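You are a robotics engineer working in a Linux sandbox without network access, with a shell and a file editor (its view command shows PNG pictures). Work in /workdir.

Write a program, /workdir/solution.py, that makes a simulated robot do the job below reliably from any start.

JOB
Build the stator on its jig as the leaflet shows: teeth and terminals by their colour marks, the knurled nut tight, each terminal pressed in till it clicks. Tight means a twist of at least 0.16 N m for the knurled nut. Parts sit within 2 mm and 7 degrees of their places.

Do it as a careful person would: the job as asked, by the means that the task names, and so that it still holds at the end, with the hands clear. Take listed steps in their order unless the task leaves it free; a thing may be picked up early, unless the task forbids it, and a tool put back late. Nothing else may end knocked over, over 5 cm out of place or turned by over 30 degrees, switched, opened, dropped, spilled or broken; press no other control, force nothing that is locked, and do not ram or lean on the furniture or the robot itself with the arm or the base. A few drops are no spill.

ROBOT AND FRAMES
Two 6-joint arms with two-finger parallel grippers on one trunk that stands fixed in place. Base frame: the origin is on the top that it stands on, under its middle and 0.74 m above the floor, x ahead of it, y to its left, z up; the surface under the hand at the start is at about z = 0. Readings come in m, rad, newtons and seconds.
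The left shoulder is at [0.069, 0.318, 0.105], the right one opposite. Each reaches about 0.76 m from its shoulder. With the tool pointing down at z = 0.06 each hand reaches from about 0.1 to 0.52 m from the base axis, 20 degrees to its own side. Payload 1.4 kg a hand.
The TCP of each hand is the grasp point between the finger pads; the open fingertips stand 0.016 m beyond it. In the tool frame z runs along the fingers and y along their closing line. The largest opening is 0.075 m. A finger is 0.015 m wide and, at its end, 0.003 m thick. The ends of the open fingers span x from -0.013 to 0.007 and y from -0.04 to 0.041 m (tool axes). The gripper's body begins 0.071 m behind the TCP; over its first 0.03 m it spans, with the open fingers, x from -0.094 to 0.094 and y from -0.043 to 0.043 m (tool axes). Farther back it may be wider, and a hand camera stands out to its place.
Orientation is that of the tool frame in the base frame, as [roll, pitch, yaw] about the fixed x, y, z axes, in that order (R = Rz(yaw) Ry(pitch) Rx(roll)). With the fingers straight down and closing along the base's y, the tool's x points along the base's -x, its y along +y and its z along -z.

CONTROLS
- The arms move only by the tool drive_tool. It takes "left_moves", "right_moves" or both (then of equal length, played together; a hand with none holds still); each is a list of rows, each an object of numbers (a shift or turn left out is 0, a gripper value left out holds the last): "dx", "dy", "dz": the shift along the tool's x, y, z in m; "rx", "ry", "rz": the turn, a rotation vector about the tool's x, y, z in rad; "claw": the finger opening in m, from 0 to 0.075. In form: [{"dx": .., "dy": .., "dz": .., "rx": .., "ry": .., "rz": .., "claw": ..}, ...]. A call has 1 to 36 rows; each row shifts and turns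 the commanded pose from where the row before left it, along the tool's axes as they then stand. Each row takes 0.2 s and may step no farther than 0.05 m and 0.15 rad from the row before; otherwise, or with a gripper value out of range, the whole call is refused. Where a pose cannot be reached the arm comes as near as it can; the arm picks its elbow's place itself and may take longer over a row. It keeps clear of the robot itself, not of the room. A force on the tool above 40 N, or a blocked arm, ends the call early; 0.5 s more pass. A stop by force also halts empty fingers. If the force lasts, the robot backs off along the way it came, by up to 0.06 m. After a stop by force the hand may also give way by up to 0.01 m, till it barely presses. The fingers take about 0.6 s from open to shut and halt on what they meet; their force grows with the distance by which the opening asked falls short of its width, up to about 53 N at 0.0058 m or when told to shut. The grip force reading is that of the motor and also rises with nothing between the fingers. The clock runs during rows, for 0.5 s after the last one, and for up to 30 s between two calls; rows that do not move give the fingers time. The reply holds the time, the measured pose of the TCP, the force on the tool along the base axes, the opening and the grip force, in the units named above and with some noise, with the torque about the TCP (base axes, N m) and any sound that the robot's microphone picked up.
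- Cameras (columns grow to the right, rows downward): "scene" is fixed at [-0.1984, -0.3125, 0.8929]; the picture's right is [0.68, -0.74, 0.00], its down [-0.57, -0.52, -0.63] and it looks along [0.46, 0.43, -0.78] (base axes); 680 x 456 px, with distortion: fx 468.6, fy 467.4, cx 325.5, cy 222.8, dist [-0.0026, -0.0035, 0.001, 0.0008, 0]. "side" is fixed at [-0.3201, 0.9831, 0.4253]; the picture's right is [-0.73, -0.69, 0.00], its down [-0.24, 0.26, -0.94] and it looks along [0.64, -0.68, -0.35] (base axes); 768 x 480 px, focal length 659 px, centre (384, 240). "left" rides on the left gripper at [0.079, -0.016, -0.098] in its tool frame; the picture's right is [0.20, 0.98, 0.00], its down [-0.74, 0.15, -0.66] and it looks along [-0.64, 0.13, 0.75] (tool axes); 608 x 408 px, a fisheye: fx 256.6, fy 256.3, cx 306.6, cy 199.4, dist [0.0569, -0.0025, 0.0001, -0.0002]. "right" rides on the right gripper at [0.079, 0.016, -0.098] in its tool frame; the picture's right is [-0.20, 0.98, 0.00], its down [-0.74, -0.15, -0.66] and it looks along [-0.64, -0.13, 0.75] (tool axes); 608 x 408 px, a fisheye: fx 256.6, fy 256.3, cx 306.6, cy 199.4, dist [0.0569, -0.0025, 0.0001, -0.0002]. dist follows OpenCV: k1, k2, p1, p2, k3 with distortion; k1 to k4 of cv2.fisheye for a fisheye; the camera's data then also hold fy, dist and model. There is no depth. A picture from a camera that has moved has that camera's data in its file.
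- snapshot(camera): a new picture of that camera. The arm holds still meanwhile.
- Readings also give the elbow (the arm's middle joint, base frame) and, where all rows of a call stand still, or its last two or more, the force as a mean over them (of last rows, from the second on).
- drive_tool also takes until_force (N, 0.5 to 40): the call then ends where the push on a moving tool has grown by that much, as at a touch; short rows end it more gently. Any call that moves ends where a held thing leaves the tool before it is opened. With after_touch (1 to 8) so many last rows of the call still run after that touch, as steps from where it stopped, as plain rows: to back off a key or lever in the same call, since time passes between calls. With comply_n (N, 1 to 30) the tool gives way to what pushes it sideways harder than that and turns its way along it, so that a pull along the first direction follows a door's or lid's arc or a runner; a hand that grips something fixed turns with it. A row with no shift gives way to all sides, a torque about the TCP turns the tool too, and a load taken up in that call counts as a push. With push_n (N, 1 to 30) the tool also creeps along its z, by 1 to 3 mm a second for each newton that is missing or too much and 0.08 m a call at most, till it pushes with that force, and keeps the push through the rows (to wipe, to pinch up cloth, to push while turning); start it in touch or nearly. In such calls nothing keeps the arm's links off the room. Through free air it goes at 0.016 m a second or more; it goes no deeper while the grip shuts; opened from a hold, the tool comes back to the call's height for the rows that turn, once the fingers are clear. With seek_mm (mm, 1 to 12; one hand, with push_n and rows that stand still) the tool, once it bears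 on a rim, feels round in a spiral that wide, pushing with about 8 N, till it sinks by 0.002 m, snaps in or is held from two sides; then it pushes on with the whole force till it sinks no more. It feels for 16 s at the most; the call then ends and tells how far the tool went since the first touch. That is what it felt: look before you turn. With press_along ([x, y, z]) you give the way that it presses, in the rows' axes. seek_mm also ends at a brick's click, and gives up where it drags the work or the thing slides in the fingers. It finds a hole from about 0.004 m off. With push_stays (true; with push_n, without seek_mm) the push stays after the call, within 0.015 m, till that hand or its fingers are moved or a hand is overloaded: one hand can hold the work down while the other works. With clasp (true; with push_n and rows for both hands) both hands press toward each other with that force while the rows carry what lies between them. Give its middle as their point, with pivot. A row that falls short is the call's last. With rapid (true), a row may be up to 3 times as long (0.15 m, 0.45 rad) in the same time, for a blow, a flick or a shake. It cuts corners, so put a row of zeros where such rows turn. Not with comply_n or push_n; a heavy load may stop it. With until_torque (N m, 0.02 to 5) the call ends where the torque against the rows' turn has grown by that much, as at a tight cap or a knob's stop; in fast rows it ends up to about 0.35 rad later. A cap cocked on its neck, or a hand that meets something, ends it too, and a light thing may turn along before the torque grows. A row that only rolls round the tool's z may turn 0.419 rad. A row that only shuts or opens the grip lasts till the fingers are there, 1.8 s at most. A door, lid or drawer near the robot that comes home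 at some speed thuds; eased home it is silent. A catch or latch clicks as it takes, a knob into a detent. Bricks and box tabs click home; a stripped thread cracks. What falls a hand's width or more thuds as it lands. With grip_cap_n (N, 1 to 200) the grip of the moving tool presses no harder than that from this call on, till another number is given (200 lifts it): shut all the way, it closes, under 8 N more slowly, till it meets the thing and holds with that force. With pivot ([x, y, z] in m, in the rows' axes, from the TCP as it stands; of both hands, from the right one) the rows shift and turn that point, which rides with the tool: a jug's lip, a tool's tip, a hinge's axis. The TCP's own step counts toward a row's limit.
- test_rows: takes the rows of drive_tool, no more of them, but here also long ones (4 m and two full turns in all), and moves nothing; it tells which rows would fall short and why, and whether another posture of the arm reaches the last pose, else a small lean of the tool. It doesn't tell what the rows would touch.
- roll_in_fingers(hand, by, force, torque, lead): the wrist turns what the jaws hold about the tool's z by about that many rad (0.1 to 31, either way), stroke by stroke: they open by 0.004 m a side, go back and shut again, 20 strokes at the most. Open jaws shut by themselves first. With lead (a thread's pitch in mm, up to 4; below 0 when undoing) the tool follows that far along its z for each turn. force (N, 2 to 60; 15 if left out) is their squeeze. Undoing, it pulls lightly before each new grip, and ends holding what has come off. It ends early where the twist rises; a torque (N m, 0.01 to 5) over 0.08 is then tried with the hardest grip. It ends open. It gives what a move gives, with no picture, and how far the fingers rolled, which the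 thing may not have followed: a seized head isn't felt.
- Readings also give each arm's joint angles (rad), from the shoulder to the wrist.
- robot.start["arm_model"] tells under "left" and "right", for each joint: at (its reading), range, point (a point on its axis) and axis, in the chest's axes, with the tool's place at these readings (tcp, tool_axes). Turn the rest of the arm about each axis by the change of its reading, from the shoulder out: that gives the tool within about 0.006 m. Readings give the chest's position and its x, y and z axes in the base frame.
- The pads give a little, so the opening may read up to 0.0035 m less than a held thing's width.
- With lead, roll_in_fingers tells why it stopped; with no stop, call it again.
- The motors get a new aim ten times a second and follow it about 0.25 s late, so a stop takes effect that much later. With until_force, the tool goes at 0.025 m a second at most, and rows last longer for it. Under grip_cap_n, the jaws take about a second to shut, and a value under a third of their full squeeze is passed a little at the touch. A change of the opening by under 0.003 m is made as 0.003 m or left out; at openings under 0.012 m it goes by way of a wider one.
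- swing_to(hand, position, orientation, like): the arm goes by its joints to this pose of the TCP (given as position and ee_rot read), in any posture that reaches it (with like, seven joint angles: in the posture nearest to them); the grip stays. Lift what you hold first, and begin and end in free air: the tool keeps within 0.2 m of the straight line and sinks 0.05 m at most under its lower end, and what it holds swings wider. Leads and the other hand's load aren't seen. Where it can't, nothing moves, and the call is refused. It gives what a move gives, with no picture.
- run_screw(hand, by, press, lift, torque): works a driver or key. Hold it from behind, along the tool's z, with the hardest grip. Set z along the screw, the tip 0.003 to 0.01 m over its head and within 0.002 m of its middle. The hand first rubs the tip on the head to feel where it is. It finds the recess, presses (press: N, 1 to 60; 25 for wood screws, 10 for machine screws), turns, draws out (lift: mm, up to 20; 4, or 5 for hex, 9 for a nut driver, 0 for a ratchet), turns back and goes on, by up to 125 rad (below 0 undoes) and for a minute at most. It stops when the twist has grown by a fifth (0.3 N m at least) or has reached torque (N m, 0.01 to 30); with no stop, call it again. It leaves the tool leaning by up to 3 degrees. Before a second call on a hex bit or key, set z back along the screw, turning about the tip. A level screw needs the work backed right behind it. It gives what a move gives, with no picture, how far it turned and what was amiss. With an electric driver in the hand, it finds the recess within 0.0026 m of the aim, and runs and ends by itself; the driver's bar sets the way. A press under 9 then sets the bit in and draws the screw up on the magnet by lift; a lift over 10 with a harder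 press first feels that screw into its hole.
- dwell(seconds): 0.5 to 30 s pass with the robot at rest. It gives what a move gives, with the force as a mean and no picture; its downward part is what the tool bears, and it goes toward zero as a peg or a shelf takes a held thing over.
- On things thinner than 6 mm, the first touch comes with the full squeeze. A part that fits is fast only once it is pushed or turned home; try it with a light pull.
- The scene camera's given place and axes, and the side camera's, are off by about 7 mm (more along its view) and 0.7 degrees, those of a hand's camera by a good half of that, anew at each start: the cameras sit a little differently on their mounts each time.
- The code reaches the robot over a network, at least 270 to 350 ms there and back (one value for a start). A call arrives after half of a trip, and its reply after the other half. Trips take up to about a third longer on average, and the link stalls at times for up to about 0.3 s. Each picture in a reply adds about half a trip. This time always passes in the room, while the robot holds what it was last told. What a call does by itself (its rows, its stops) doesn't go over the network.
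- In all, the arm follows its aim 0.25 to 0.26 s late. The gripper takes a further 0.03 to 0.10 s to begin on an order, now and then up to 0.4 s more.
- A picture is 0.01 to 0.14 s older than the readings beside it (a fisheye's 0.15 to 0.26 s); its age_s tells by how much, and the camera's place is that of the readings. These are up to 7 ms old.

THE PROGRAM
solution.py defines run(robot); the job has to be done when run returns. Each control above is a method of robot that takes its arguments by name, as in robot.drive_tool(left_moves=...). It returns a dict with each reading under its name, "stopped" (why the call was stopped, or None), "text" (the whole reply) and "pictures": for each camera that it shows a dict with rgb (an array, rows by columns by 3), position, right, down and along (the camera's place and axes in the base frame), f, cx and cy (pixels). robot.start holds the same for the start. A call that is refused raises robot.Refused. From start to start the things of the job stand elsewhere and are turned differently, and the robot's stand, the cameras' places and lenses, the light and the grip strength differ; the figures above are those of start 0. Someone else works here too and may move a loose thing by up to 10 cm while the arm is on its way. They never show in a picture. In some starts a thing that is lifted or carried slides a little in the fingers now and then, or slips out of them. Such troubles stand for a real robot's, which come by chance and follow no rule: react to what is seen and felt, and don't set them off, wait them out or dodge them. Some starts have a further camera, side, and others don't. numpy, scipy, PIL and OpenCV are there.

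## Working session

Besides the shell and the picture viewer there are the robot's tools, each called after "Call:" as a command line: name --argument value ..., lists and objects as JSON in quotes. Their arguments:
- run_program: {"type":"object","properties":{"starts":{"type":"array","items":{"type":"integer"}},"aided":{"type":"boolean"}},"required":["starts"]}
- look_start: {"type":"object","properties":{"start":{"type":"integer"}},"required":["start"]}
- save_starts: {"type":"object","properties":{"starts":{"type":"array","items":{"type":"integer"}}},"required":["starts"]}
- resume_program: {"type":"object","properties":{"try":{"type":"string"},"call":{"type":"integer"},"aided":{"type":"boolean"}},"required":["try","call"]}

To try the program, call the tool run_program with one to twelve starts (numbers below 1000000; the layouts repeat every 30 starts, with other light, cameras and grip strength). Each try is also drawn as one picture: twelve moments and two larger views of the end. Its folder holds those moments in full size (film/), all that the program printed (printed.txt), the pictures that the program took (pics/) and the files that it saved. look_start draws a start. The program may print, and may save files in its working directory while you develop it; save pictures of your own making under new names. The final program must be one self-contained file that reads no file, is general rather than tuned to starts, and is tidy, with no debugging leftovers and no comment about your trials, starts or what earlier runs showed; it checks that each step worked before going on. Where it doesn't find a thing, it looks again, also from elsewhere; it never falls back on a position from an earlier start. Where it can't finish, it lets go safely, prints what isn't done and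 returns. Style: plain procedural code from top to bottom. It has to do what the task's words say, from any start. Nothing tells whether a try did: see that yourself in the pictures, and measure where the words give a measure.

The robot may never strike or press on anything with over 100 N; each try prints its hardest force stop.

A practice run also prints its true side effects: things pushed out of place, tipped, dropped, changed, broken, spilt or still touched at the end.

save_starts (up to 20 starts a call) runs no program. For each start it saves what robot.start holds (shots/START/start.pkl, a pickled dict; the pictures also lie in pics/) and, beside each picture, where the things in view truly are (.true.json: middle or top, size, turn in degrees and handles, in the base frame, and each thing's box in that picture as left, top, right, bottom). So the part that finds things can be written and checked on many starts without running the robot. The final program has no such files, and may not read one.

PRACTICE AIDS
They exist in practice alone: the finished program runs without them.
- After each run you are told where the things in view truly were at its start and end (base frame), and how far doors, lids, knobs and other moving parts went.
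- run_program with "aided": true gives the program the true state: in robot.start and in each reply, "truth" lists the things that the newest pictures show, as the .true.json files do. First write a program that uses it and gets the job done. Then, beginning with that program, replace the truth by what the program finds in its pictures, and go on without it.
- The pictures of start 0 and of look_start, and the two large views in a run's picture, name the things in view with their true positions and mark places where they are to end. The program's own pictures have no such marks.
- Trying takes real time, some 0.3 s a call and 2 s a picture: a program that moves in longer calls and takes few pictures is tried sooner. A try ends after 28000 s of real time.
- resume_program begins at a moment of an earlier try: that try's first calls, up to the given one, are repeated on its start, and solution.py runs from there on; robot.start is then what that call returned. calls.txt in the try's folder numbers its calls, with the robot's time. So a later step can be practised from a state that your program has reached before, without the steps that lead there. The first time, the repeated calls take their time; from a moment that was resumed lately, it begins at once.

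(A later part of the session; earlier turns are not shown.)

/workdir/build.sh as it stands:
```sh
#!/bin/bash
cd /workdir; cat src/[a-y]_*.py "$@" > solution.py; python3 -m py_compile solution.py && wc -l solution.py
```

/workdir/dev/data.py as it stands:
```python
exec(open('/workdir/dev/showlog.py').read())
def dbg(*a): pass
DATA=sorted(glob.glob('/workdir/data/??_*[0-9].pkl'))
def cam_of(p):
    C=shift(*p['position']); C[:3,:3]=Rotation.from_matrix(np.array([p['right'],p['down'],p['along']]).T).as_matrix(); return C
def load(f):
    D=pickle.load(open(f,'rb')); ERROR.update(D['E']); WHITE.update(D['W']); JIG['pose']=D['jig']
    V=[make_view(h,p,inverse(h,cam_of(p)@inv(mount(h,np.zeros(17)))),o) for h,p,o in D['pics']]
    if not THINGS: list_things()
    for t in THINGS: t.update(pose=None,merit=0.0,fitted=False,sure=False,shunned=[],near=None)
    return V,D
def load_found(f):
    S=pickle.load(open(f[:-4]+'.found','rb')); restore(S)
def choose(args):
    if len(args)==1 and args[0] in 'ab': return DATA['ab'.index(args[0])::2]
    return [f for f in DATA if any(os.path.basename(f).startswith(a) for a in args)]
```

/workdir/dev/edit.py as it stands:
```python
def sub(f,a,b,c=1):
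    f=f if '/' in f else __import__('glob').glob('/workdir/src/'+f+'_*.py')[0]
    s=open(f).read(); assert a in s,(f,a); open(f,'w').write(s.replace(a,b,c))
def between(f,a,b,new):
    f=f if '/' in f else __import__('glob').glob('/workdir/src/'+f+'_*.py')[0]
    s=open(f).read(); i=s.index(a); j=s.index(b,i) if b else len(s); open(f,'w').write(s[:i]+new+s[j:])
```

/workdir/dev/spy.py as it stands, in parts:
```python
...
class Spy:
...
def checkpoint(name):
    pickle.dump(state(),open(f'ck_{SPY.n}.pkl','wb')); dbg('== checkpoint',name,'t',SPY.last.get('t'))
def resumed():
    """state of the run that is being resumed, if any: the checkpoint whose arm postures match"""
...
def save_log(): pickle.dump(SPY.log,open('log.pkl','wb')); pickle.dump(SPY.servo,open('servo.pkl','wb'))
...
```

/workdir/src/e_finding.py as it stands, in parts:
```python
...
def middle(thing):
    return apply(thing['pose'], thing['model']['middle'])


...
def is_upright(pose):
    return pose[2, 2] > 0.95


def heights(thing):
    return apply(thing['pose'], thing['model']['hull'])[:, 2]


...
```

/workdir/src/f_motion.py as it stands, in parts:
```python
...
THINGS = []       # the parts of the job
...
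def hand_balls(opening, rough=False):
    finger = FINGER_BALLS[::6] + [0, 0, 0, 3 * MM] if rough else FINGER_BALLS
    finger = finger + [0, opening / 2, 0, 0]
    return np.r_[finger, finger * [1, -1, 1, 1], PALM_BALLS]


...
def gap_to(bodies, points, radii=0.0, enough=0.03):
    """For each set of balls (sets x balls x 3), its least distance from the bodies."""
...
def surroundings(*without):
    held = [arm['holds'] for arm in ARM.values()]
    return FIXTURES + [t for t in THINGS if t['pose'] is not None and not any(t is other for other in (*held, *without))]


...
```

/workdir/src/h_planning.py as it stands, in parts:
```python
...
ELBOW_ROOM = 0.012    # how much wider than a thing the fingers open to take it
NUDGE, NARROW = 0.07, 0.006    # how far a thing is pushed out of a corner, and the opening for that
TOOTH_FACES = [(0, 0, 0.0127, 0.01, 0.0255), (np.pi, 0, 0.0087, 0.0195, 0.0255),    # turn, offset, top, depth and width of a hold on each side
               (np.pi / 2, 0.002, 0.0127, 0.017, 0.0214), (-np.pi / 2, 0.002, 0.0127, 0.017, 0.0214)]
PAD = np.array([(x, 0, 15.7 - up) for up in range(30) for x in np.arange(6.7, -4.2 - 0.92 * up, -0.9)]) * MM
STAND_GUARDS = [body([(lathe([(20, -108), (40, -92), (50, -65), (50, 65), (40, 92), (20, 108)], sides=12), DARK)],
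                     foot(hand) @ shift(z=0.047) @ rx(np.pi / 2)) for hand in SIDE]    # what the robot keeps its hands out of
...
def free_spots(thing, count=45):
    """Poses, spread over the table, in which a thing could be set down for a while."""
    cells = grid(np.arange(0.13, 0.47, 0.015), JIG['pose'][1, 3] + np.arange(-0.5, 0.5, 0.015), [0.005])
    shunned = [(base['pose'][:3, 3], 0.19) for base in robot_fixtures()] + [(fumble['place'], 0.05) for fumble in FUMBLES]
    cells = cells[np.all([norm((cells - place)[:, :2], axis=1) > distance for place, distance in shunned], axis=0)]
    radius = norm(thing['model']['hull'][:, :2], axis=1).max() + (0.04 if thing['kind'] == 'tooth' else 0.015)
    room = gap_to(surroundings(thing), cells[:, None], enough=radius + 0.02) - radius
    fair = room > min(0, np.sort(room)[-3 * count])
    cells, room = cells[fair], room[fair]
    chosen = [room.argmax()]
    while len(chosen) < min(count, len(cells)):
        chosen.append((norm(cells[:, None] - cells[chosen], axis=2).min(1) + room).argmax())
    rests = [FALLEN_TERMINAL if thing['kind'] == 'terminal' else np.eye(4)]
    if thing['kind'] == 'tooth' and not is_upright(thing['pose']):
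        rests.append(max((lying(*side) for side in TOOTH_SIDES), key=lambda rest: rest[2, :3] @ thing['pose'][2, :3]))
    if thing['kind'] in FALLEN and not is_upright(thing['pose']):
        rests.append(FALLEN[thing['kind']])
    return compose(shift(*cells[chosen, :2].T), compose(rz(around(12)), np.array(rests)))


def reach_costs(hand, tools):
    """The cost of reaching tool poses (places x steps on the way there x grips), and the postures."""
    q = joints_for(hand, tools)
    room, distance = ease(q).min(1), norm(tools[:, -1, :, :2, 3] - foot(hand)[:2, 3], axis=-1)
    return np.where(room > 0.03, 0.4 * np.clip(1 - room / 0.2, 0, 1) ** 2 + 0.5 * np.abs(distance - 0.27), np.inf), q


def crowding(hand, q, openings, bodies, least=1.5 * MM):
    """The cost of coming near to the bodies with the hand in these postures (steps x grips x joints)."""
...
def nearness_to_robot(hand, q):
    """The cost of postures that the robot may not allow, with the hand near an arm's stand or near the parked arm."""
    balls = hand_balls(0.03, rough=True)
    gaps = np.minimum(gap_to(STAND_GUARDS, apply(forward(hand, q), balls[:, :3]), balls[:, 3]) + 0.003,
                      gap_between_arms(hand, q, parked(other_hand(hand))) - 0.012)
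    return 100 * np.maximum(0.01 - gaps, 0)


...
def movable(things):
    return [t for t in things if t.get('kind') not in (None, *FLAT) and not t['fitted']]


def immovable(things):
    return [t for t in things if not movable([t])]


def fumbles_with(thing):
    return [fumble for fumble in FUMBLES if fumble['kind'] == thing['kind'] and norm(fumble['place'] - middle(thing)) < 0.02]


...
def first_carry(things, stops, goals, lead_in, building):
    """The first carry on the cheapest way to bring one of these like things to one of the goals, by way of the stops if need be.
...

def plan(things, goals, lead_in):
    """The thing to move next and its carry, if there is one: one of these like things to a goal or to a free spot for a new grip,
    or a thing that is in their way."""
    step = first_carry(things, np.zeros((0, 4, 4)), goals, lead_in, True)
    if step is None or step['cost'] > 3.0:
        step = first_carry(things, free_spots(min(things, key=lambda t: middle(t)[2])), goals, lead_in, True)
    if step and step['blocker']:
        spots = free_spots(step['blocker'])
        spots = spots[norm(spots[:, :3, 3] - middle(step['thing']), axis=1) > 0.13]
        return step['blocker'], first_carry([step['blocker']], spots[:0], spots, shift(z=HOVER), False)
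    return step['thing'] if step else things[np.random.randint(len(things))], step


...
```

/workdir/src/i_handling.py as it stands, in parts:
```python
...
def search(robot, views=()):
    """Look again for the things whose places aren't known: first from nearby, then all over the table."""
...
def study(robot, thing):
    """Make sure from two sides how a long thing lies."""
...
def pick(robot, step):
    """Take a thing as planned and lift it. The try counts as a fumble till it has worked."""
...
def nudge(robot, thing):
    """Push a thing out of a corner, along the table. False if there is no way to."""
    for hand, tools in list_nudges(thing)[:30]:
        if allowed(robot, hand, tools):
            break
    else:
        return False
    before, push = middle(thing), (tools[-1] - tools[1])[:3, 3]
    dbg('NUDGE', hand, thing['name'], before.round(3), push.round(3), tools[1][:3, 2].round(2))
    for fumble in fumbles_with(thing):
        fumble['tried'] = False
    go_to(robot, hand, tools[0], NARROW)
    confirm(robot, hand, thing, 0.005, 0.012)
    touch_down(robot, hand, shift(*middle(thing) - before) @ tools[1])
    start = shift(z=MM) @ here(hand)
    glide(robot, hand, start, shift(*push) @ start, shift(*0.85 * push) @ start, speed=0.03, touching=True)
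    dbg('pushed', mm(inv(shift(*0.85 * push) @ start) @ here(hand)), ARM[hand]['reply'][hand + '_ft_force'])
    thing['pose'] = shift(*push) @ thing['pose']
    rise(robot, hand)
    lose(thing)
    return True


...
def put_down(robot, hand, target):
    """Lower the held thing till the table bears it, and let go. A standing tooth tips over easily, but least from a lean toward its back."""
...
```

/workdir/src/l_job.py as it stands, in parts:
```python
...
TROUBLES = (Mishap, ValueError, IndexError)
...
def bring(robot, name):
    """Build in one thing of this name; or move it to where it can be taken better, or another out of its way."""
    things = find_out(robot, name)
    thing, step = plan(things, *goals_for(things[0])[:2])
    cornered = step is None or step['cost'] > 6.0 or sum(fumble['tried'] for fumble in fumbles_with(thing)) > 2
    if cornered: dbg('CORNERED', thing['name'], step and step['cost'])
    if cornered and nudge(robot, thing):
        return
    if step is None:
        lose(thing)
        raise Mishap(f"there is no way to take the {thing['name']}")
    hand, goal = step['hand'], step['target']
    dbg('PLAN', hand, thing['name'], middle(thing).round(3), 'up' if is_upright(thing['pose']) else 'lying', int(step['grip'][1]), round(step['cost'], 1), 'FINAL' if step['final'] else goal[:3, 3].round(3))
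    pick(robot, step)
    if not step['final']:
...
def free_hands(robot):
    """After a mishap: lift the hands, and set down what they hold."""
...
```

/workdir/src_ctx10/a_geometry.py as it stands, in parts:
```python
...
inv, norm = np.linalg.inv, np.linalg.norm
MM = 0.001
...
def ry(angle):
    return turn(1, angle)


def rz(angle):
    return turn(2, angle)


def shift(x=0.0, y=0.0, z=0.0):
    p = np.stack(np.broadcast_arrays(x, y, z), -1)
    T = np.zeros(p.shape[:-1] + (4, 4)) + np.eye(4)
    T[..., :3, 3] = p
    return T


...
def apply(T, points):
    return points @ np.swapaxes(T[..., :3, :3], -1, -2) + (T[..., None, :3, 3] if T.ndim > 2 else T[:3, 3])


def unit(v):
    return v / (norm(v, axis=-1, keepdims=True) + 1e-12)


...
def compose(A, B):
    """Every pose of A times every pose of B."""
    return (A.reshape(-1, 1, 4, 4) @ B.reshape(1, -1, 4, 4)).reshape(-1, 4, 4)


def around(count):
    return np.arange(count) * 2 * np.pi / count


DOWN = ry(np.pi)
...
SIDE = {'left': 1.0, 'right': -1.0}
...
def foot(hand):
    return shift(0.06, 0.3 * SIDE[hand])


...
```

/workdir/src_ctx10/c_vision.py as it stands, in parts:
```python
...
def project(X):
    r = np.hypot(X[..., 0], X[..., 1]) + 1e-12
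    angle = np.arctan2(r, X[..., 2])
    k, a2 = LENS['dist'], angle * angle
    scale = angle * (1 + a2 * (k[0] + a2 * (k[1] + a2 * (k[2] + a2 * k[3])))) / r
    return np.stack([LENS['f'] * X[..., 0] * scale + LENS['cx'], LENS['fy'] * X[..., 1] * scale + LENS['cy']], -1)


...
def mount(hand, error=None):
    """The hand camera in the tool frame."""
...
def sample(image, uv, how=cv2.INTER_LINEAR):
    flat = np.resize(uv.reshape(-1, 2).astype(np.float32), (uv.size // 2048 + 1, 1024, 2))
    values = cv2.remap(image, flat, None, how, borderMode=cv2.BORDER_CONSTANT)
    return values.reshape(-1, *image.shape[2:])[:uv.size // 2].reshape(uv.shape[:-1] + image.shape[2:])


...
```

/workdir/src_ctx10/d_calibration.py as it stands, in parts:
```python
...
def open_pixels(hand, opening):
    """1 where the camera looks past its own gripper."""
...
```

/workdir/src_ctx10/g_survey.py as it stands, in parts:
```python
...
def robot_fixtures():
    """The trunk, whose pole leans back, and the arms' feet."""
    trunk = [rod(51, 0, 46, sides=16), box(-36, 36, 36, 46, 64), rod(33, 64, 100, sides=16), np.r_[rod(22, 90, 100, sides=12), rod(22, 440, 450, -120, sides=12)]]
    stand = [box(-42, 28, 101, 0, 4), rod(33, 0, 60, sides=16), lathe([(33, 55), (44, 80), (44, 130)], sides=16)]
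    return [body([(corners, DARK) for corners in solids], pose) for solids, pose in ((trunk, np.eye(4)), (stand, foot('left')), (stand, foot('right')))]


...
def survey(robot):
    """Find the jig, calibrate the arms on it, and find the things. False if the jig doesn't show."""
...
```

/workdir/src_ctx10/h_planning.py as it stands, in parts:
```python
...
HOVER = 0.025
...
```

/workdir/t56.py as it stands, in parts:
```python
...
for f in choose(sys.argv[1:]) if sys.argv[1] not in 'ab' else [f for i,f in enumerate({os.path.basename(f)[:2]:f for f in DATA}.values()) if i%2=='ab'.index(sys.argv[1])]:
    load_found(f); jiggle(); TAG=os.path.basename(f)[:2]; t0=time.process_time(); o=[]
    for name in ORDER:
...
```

```bash
cd /workdir && export OMP_NUM_THREADS=1 OPENBLAS_NUM_THREADS=1; python3 - <<'E'
exec(open('/workdir/dev/edit.py').read())
between('h','def plan(',None,'''def clearing(thing, beside):
    """The carry that takes a loose thing well away from another, if there is one."""
    spots = free_spots(thing)
    return first_carry([thing], spots[:0], spots[norm(spots[:, :3, 3] - middle(beside), axis=1) > 0.13], shift(z=HOVER), False)


def is_cornered(thing, step):
    return step is None or step['cost'] > 6.0 or sum(fumble['tried'] for fumble in fumbles_with(thing)) > 2


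def plan(things, goals, lead_in):
    """The thing to move next and its carry, if it has one: one of these like things, to a goal or to a free spot for a new grip,
    or a thing that is in their way."""
    step = first_carry(things, np.zeros((0, 4, 4)), goals, lead_in, True)
    if step is None or step['cost'] > 3.0:
        step = first_carry(things, free_spots(min(things, key=lambda t: middle(t)[2])), goals, lead_in, True)
    thing = step['thing'] if step else things[np.random.randint(len(things))]
    if step and step['blocker']:
        thing, step = step['blocker'], clearing(step['blocker'], thing)
    for other in movable(surroundings(thing)) if is_cornered(thing, step) else []:
        if norm(middle(other) - middle(thing)) < 0.085 and not is_cornered(other, carry := clearing(other, thing)):
            return other, carry
    return thing, step


def cramping(place, others):
    """The cost of leaving a thing at this place."""
    from_robot = min(norm((place - base['pose'][:3, 3])[:2]) for base in robot_fixtures())
    return (40 * max(0.15 - from_robot, 0) + 15 * (0.07 - gap_to(others, place[None, None], enough=0.07)[0])
            + 20 * abs(place[0] - np.clip(place[0], 0.1, 0.45)) + sum(norm(place - fumble['place']) < 0.03 for fumble in FUMBLES))


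def list_nudges(thing):
    """Ways to push a thing out of a corner with the fingertips, the best first: the hand, and the tool's poses from above it to the end."""
    place, points, others = middle(thing), apply(thing['pose'], thing['model']['outer']), surroundings(thing)
    pokes = compose(compose(rz(around(12)), ry(np.radians([0, 15, 28, 40, 50]))), DOWN @ rz(around(8))) @ shift(z=-0.0157)
    pokes = shift(z=heights(thing).min() + MM - apply(pokes, hand_balls(NARROW)[:, :3])[..., 2].min(1)) @ pokes
    options = []
    for push in np.concatenate([rz(around(16))[:, :3, 0] * length for length in (0.05, 0.085)]):
        track = points + [0, 0, 0.003] + push * np.linspace(0, 1, 8)[:, None, None]
        gaps = gap_to(immovable(others), track)
        if gaps.min() < min(gaps[0], 0.0) - 0.002 or gaps[0] < -0.015:
            continue
        behind = (place - unit(push) * (((place - points) @ unit(push)).max() + 0.013)) * [1, 1, 0]
        tools = shift(*(behind + np.array([[0, 0, HOVER], 0 * push, push / 2, push])).T)[:, None] @ pokes
        for hand in SIDE:
            (costs,), (q,) = reach_costs(hand, tools[None])
            in_view = sample(open_pixels(hand, 0.03), project(apply(inv(tools[0] @ mount(hand)), place[None])[:, 0])) > 0.99
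            usable = np.nonzero(np.isfinite(costs) & in_view)[0]
            if len(usable):
                q, opening = q[:, usable], np.full(len(usable), NARROW)
                costs = costs[usable] + crowding(hand, q, opening, others) + crowding(hand, q[:2], opening, [thing])
                costs += np.max([nearness_to_robot(hand, stage) for stage in q[1:]], 0) + 0.3 * np.random.random(len(usable))
                costs += cramping(place + push, others) + 2 * (gap_to(movable(others), track[1:]).min() < 0)
                options += [(costs[i], hand, tools[:, usable[i]]) for i in np.argsort(costs)[:3] if np.isfinite(costs[i])]
    dbg('nudges', [(round(o[0], 1), o[1][0]) for o in sorted(options, key=lambda option: option[0])[:8]], len(options))
    return [option[1:] for option in sorted(options, key=lambda option: option[0])]


''')
sub('h','''NUDGE, NARROW = 0.07, 0.006    # how far a thing is pushed out of a corner, and the opening for that
''','''NARROW = 0.006    # the opening for pushing a thing
''')
sub('l','''    cornered = step is None or step['cost'] > 6.0 or sum(fumble['tried'] for fumble in fumbles_with(thing)) > 2
    if cornered: dbg('CORNERED', thing['name'], step and step['cost'])
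    if cornered and nudge(robot, thing):''','''    if is_cornered(thing, step): dbg('CORNERED', thing['name'], step and step['cost'])
    if is_cornered(thing, step) and nudge(robot, thing):''')
sub('i','''        fumble['tried'] = False
''','''        fumble['tried'] = False
    FUMBLES.append(dict(kind=None, place=before))
''')
sub('/workdir/t56.py',"""            if N:
""","""            if N:
                FUMBLES.append(dict(kind=None,place=middle(t)))
""")
sub('/workdir/t56.py',"load_found(f); ","load_found(f); FUMBLES.clear(); ")
E
(timeout 560 python3 t56.py 01 02 08 > v/pa.txt 2>&1 &  timeout 560 python3 t56.py 16 20 > v/pb.txt 2>&1; wait); sort v/pa.txt v/pb.txt | cut -c1-450
```

```text
01 17 l l l r7l l l l r l l r2l <[0.111, 0.359] None n31 l [0.0, 85.0]>l S:l M:l B:l N:r39l B:l11(5.1)l Y:l15l R:r8l
01 19 l l l r7l l l l r l l r2l <[0.112, 0.359] None n29 l [0.0, 85.0]>l S:l M:l B:l N:r30l B:l11(5.1)l Y:l15l R:r8l
02 17 l l l l r l l r r l r <[0.124, 0.267] 6.5 n80 l [0.0, -85.0]>l44l S:l M:l B:r N:r39l B:r Y:r17r R:r17r
02 17 l l l l r l r l r l r <[0.125, 0.267] 6.5 n80 l [0.0, -85.0]>l44l S:l M:l B:r N:r30l B:r Y:r17r R:r17r
02 18 l l l r r l r l r l r <[0.126, 0.267] 6.2 n85 l [33.0, -79.0]>l31l S:l M:l B:r N:r30l B:r Y:r17r R:r17r
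08 24 l r r l l l l r_141r l r l r_45r S:l M:l B:r N:r B:[yellow terminal]r7<[0.144, -0.298] None n105 r [33.0, -79.0]>r6r Y:r8r R:r8r
08 24 l r r l l l l r_141r l r l r_8r S:l M:l B:r N:r B:[yellow terminal]r7<[0.143, -0.299] None n107 r [33.0, -79.0]>r6r Y:r8r R:r8r
16 16 l l r7l [blue tooth]l7<[0.141, 0.299] None n23 l [-0.0, -85.0]>l l l r l_58l l l l l S:l M:l B:l N:r39l B:l Y:l8l R:r
20 25 l l l r_16r l l l l l l l l S:l M:l B:r N:r129l B:<[0.129, -0.322] None n73 r [33.0, -79.0]>r14l Y:l8l R:r
```

```bash
cd /workdir && export OMP_NUM_THREADS=1 OPENBLAS_NUM_THREADS=1; python3 - <<'E'
exec(open('/workdir/dev/edit.py').read())
sub('h',"[(base['pose'][:3, 3], 0.19) for base in robot_fixtures()]","[(base, 0.19) for base in BASES]")
sub('h',"min(norm((place - base['pose'][:3, 3])[:2]) for base in robot_fixtures())","norm((place - BASES)[:, :2], axis=1).min()")
sub('h',"STAND_GUARDS =","BASES = np.array([np.zeros(3)] + [foot(hand)[:3, 3] for hand in SIDE])    # of the trunk and the arms\nSTAND_GUARDS =")
E
cat > dev/main_nudge.py <<'E'
def run(robot):
    robot=Spy(robot)
    try:
        if not resumed():
            survey(robot); checkpoint('survey')
            dbg('missing',[t['name'] for t in THINGS if t['pose'] is None])
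        thing=min([t for t in movable(THINGS) if t['pose'] is not None],key=lambda t:norm((middle(t)-BASES[1:])[:,:2],axis=1).min())
        dbg('FOCUS',thing['name'],middle(thing))
        first=True
        for _ in range(8):
            try:
                if not first: free_hands(robot)
                if any(t['pose'] is None and t['near'] is not None for t in THINGS) or thing['pose'] is None: search(robot)
                if not is_upright(thing['pose']) and not thing['sure']: study(robot,thing)
                step=clearing(thing,thing); t=thing
                if first or is_cornered(thing,step):
                    for other in movable(surroundings(thing)):
                        if norm(middle(other) - middle(thing)) < 0.085 and not is_cornered(other, c := clearing(other, thing)):
                            t,step=other,c; break
                    else:
                        first=False
                        if nudge(robot,thing): continue
                dbg('PLAN',step['hand'],t['name'],middle(t),step['grip'],step['cost'])
                pick(robot,step); put_down(robot,step['hand'],step['target'])
                if t is thing: break
            except TROUBLES as trouble:
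                dbg('MISHAP', trouble if isinstance(trouble, Mishap) else __import__('traceback').format_exc()); free_hands(robot)
    except Exception:
        import traceback; dbg(traceback.format_exc())
    finally:
        dbg('END t',SPY.last.get('t')); save_log()
E
./build.sh dev/spy.py dev/main_nudge.py
```

```text
2327 solution.py
```

Call:
run_program --starts '[76,80,61,68]' --aided true

```text
start 76: the program ran to its end; ended at 223 s after 120 calls; force stops 0; side effects: none; picture: runs/039_start76/film.png
truly, at the start (base frame, m): red wound tooth middle [0.052, -0.071, 0.031], turned 100.0 degrees; red wound tooth middle [0.354, 0.347, 0.031], turned -176.0 degrees; yellow wound tooth middle [0.458, 0.25, 0.031], turned 162.0 degrees; yellow wound tooth middle [0.131, 0.517, 0.031], turned -94.0 degrees; blue wound tooth middle [0.125, 0.084, 0.031], turned 168.0 degrees; blue wound tooth middle [0.163, 0.243, 0.031], turned -9.0 degrees; red wound tooth middle [0.136, 0.303, 0.031], turned 164.0 degrees; red wound tooth middle [0.365, -0.138, 0.031], turned 120.0 degrees; yellow wound tooth middle [0.173, 0.406, 0.011], turned 134.0 degrees; yellow wound tooth middle [0.161, 0.194, 0.031], turned 30.0 degrees; blue wound tooth middle [0.431, 0.195, 0.031], turned -36.0 degrees; blue wound tooth middle [0.331, 0.122, 0.031], turned 150.0 degrees; stator sleeve middle [0.413, 0.527, 0.015], turned 96.0 degrees; centring mandrel middle [0.421, 0.361, 0.041], turned -110.0 degrees; connection board middle [0.425, 0.055, 0.008], turned 11.0 degrees; knurled nut middle [0.499, -0.121, 0.01], turned 97.0 degrees
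truly, at the end (base frame, m): red wound tooth middle [0.052, -0.071, 0.031], turned 100.0 degrees; red wound tooth middle [0.354, 0.347, 0.031], turned -176.0 degrees; yellow wound tooth middle [0.458, 0.25, 0.031], turned 162.0 degrees; yellow wound tooth middle [0.131, 0.517, 0.031], turned -94.0 degrees; blue wound tooth middle [0.125, 0.084, 0.031], turned 168.0 degrees; blue wound tooth middle [0.117, 0.607, 0.031], turned -150.0 degrees; red wound tooth middle [0.136, 0.303, 0.031], turned 164.0 degrees; red wound tooth middle [0.365, -0.138, 0.031], turned 120.0 degrees; yellow wound tooth middle [0.173, 0.406, 0.011], turned 134.0 degrees; yellow wound tooth middle [0.161, 0.194, 0.031], turned 30.0 degrees; blue wound tooth middle [0.431, 0.195, 0.031], turned -36.0 degrees; blue wound tooth middle [0.331, 0.122, 0.031], turned 150.0 degrees; stator sleeve middle [0.413, 0.527, 0.015], turned 96.0 degrees; centring mandrel middle [0.421, 0.361, 0.041], turned -110.0 degrees; connection board middle [0.425, 0.055, 0.008], turned 11.0 degrees; knurled nut middle [0.499, -0.121, 0.01], turned 97.0 degrees

start 80: the program ran to its end; ended at 336 s after 197 calls; force stops 0; side effects: none; picture: runs/039_start80/film.png
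truly, at the start (base frame, m): red wound tooth middle [0.377, -0.187, 0.01], turned -149.0 degrees; red wound tooth middle [0.447, 0.144, 0.031], turned -2.0 degrees; yellow wound tooth middle [0.074, 0.054, 0.031], turned -110.0 degrees; yellow wound tooth middle [0.128, 0.097, 0.031], turned -57.0 degrees; blue wound tooth middle [0.148, -0.002, 0.031], turned 56.0 degrees; blue wound tooth middle [0.454, 0.358, 0.031], turned 170.0 degrees; red wound tooth middle [0.365, 0.372, 0.031], turned 124.0 degrees; red wound tooth middle [0.402, -0.009, 0.031], turned -140.0 degrees; yellow wound tooth middle [0.129, 0.166, 0.031], turned 52.0 degrees; yellow wound tooth middle [0.466, 0.032, 0.031], turned 118.0 degrees; blue wound tooth middle [0.359, 0.289, 0.031], turned 155.0 degrees; blue wound tooth middle [0.183, 0.159, 0.031], turned -53.0 degrees; stator sleeve middle [0.308, 0.546, 0.015], turned 125.0 degrees; centring mandrel middle [0.432, 0.23, 0.041], turned 94.0 degrees; connection board middle [0.54, -0.169, 0.008], turned 24.0 degrees; knurled nut middle [0.446, -0.288, 0.01], turned 152.0 degrees
truly, at the end (base frame, m): red wound tooth middle [0.377, -0.187, 0.01], turned -149.0 degrees; red wound tooth middle [0.447, 0.144, 0.031], turned -2.0 degrees; yellow wound tooth middle [0.074, 0.054, 0.031], turned -110.0 degrees; yellow wound tooth middle [0.128, 0.097, 0.031], turned -57.0 degrees; blue wound tooth middle [0.148, -0.002, 0.031], turned 56.0 degrees; blue wound tooth middle [0.454, 0.358, 0.031], turned 170.0 degrees; red wound tooth middle [0.365, 0.372, 0.031], turned 124.0 degrees; red wound tooth middle [0.402, -0.009, 0.031], turned -140.0 degrees; yellow wound tooth middle [0.129, 0.166, 0.031], turned 52.0 degrees; yellow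 wound tooth middle [0.466, 0.032, 0.031], turned 118.0 degrees; blue wound tooth middle [0.359, 0.289, 0.031], turned 155.0 degrees; blue wound tooth middle [0.183, 0.159, 0.031], turned -53.0 degrees; stator sleeve middle [0.308, 0.546, 0.015], turned 125.0 degrees; centring mandrel middle [0.432, 0.23, 0.041], turned 94.0 degrees; connection board middle [0.54, -0.169, 0.008], turned 24.0 degrees; knurled nut middle [0.446, -0.288, 0.01], turned 152.0 degrees

start 61: the program ran to its end; ended at 249 s after 132 calls; force stops 0; side effects: none; picture: runs/039_start61/film.png
truly, at the start (base frame, m): red wound tooth middle [0.413, 0.262, 0.031], turned 82.0 degrees; red wound tooth middle [0.135, 0.413, 0.031], turned 116.0 degrees; yellow wound tooth middle [0.459, 0.338, 0.031], turned -25.0 degrees; yellow wound tooth middle [0.175, 0.578, 0.031], turned -106.0 degrees; blue wound tooth middle [0.129, -0.172, 0.031], turned -76.0 degrees; blue wound tooth middle [0.351, 0.374, 0.031], turned -19.0 degrees; red wound tooth middle [0.147, 0.478, 0.031], turned 162.0 degrees; red wound tooth middle [0.456, -0.051, 0.031], turned 137.0 degrees; yellow wound tooth middle [0.123, 0.104, 0.031], turned -110.0 degrees; yellow wound tooth middle [0.427, -0.122, 0.031], turned 24.0 degrees; blue wound tooth middle [0.127, 0.352, 0.031], turned -85.0 degrees; blue wound tooth middle [0.16, -0.04, 0.031], turned 176.0 degrees; stator sleeve middle [0.274, 0.64, 0.015], turned 90.0 degrees; centring mandrel middle [0.407, 0.506, 0.041], turned -21.0 degrees; connection board middle [0.433, 0.106, 0.008], turned 86.0 degrees; knurled nut middle [0.37, -0.137, 0.01], turned -148.0 degrees
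truly, at the end (base frame, m): red wound tooth middle [0.413, 0.262, 0.031], turned 82.0 degrees; red wound tooth middle [0.147, 0.657, 0.031], turned 121.0 degrees; yellow wound tooth middle [0.459, 0.338, 0.031], turned -25.0 degrees; yellow wound tooth middle [0.175, 0.578, 0.031], turned -106.0 degrees; blue wound tooth middle [0.129, -0.172, 0.031], turned -76.0 degrees; blue wound tooth middle [0.351, 0.374, 0.031], turned -19.0 degrees; red wound tooth middle [0.147, 0.478, 0.031], turned 162.0 degrees; red wound tooth middle [0.456, -0.051, 0.031], turned 137.0 degrees; yellow wound tooth middle [0.427, -0.122, 0.031], turned 24.0 degrees; blue wound tooth middle [0.448, 0.415, 0.031], turned -91.0 degrees; stator sleeve middle [0.274, 0.64, 0.015], turned 90.0 degrees; centring mandrel middle [0.407, 0.506, 0.041], turned -21.0 degrees; connection board middle [0.433, 0.106, 0.008], turned 86.0 degrees; knurled nut middle [0.37, -0.137, 0.01], turned -148.0 degrees; red terminal middle [0.328, -0.227, 0.006], turned 117.0 degrees; yellow terminal middle [0.087, -0.1, 0.006], turned -17.0 degrees

start 68: the program ran to its end; ended at 317 s after 160 calls; force stops 0; side effects: none; picture: runs/039_start68/film.png
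truly, at the start (base frame, m): red wound tooth middle [0.132, -0.125, 0.031], turned -176.0 degrees; red wound tooth middle [0.105, -0.032, 0.031], turned -165.0 degrees; yellow wound tooth middle [0.36, -0.099, 0.01], turned 171.0 degrees; yellow wound tooth middle [0.138, 0.144, 0.031], turned 118.0 degrees; blue wound tooth middle [0.151, -0.062, 0.031], turned 164.0 degrees; blue wound tooth middle [0.342, 0.184, 0.031], turned 177.0 degrees; red wound tooth middle [0.158, -0.011, 0.031], turned 11.0 degrees; red wound tooth middle [0.168, 0.048, 0.031], turned 13.0 degrees; yellow wound tooth middle [0.475, 0.01, 0.031], turned -120.0 degrees; yellow wound tooth middle [0.418, 0.051, 0.031], turned -5.0 degrees; blue wound tooth middle [0.409, 0.158, 0.031], turned -164.0 degrees; blue wound tooth middle [0.307, -0.091, 0.018], turned -90.0 degrees; stator sleeve middle [0.289, 0.438, 0.015], turned -145.0 degrees; centring mandrel middle [0.066, 0.143, 0.041], turned 32.0 degrees; connection board middle [0.437, -0.169, 0.008], turned 178.0 degrees; knurled nut middle [0.433, -0.343, 0.01], turned 105.0 degrees
truly, at the end (base frame, m): red wound tooth middle [0.132, -0.125, 0.031], turned -176.0 degrees; red wound tooth middle [0.105, -0.032, 0.031], turned -165.0 degrees; yellow wound tooth middle [0.36, -0.099, 0.01], turned 171.0 degrees; yellow wound tooth middle [0.138, 0.144, 0.031], turned 118.0 degrees; blue wound tooth middle [0.151, -0.062, 0.031], turned 164.0 degrees; blue wound tooth middle [0.342, 0.184, 0.031], turned 177.0 degrees; red wound tooth middle [0.158, -0.011, 0.031], turned 11.0 degrees; red wound tooth middle [0.168, 0.048, 0.031], turned 13.0 degrees; yellow wound tooth middle [0.475, 0.01, 0.031], turned -120.0 degrees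; yellow wound tooth middle [0.418, 0.051, 0.031], turned -5.0 degrees; blue wound tooth middle [0.409, 0.158, 0.031], turned -164.0 degrees; blue wound tooth middle [0.307, -0.091, 0.018], turned -90.0 degrees; stator sleeve middle [0.289, 0.438, 0.015], turned -145.0 degrees; centring mandrel middle [0.066, 0.143, 0.041], turned 32.0 degrees; connection board middle [0.437, -0.169, 0.008], turned 178.0 degrees; knurled nut middle [0.433, -0.343, 0.01], turned 105.0 degrees
```

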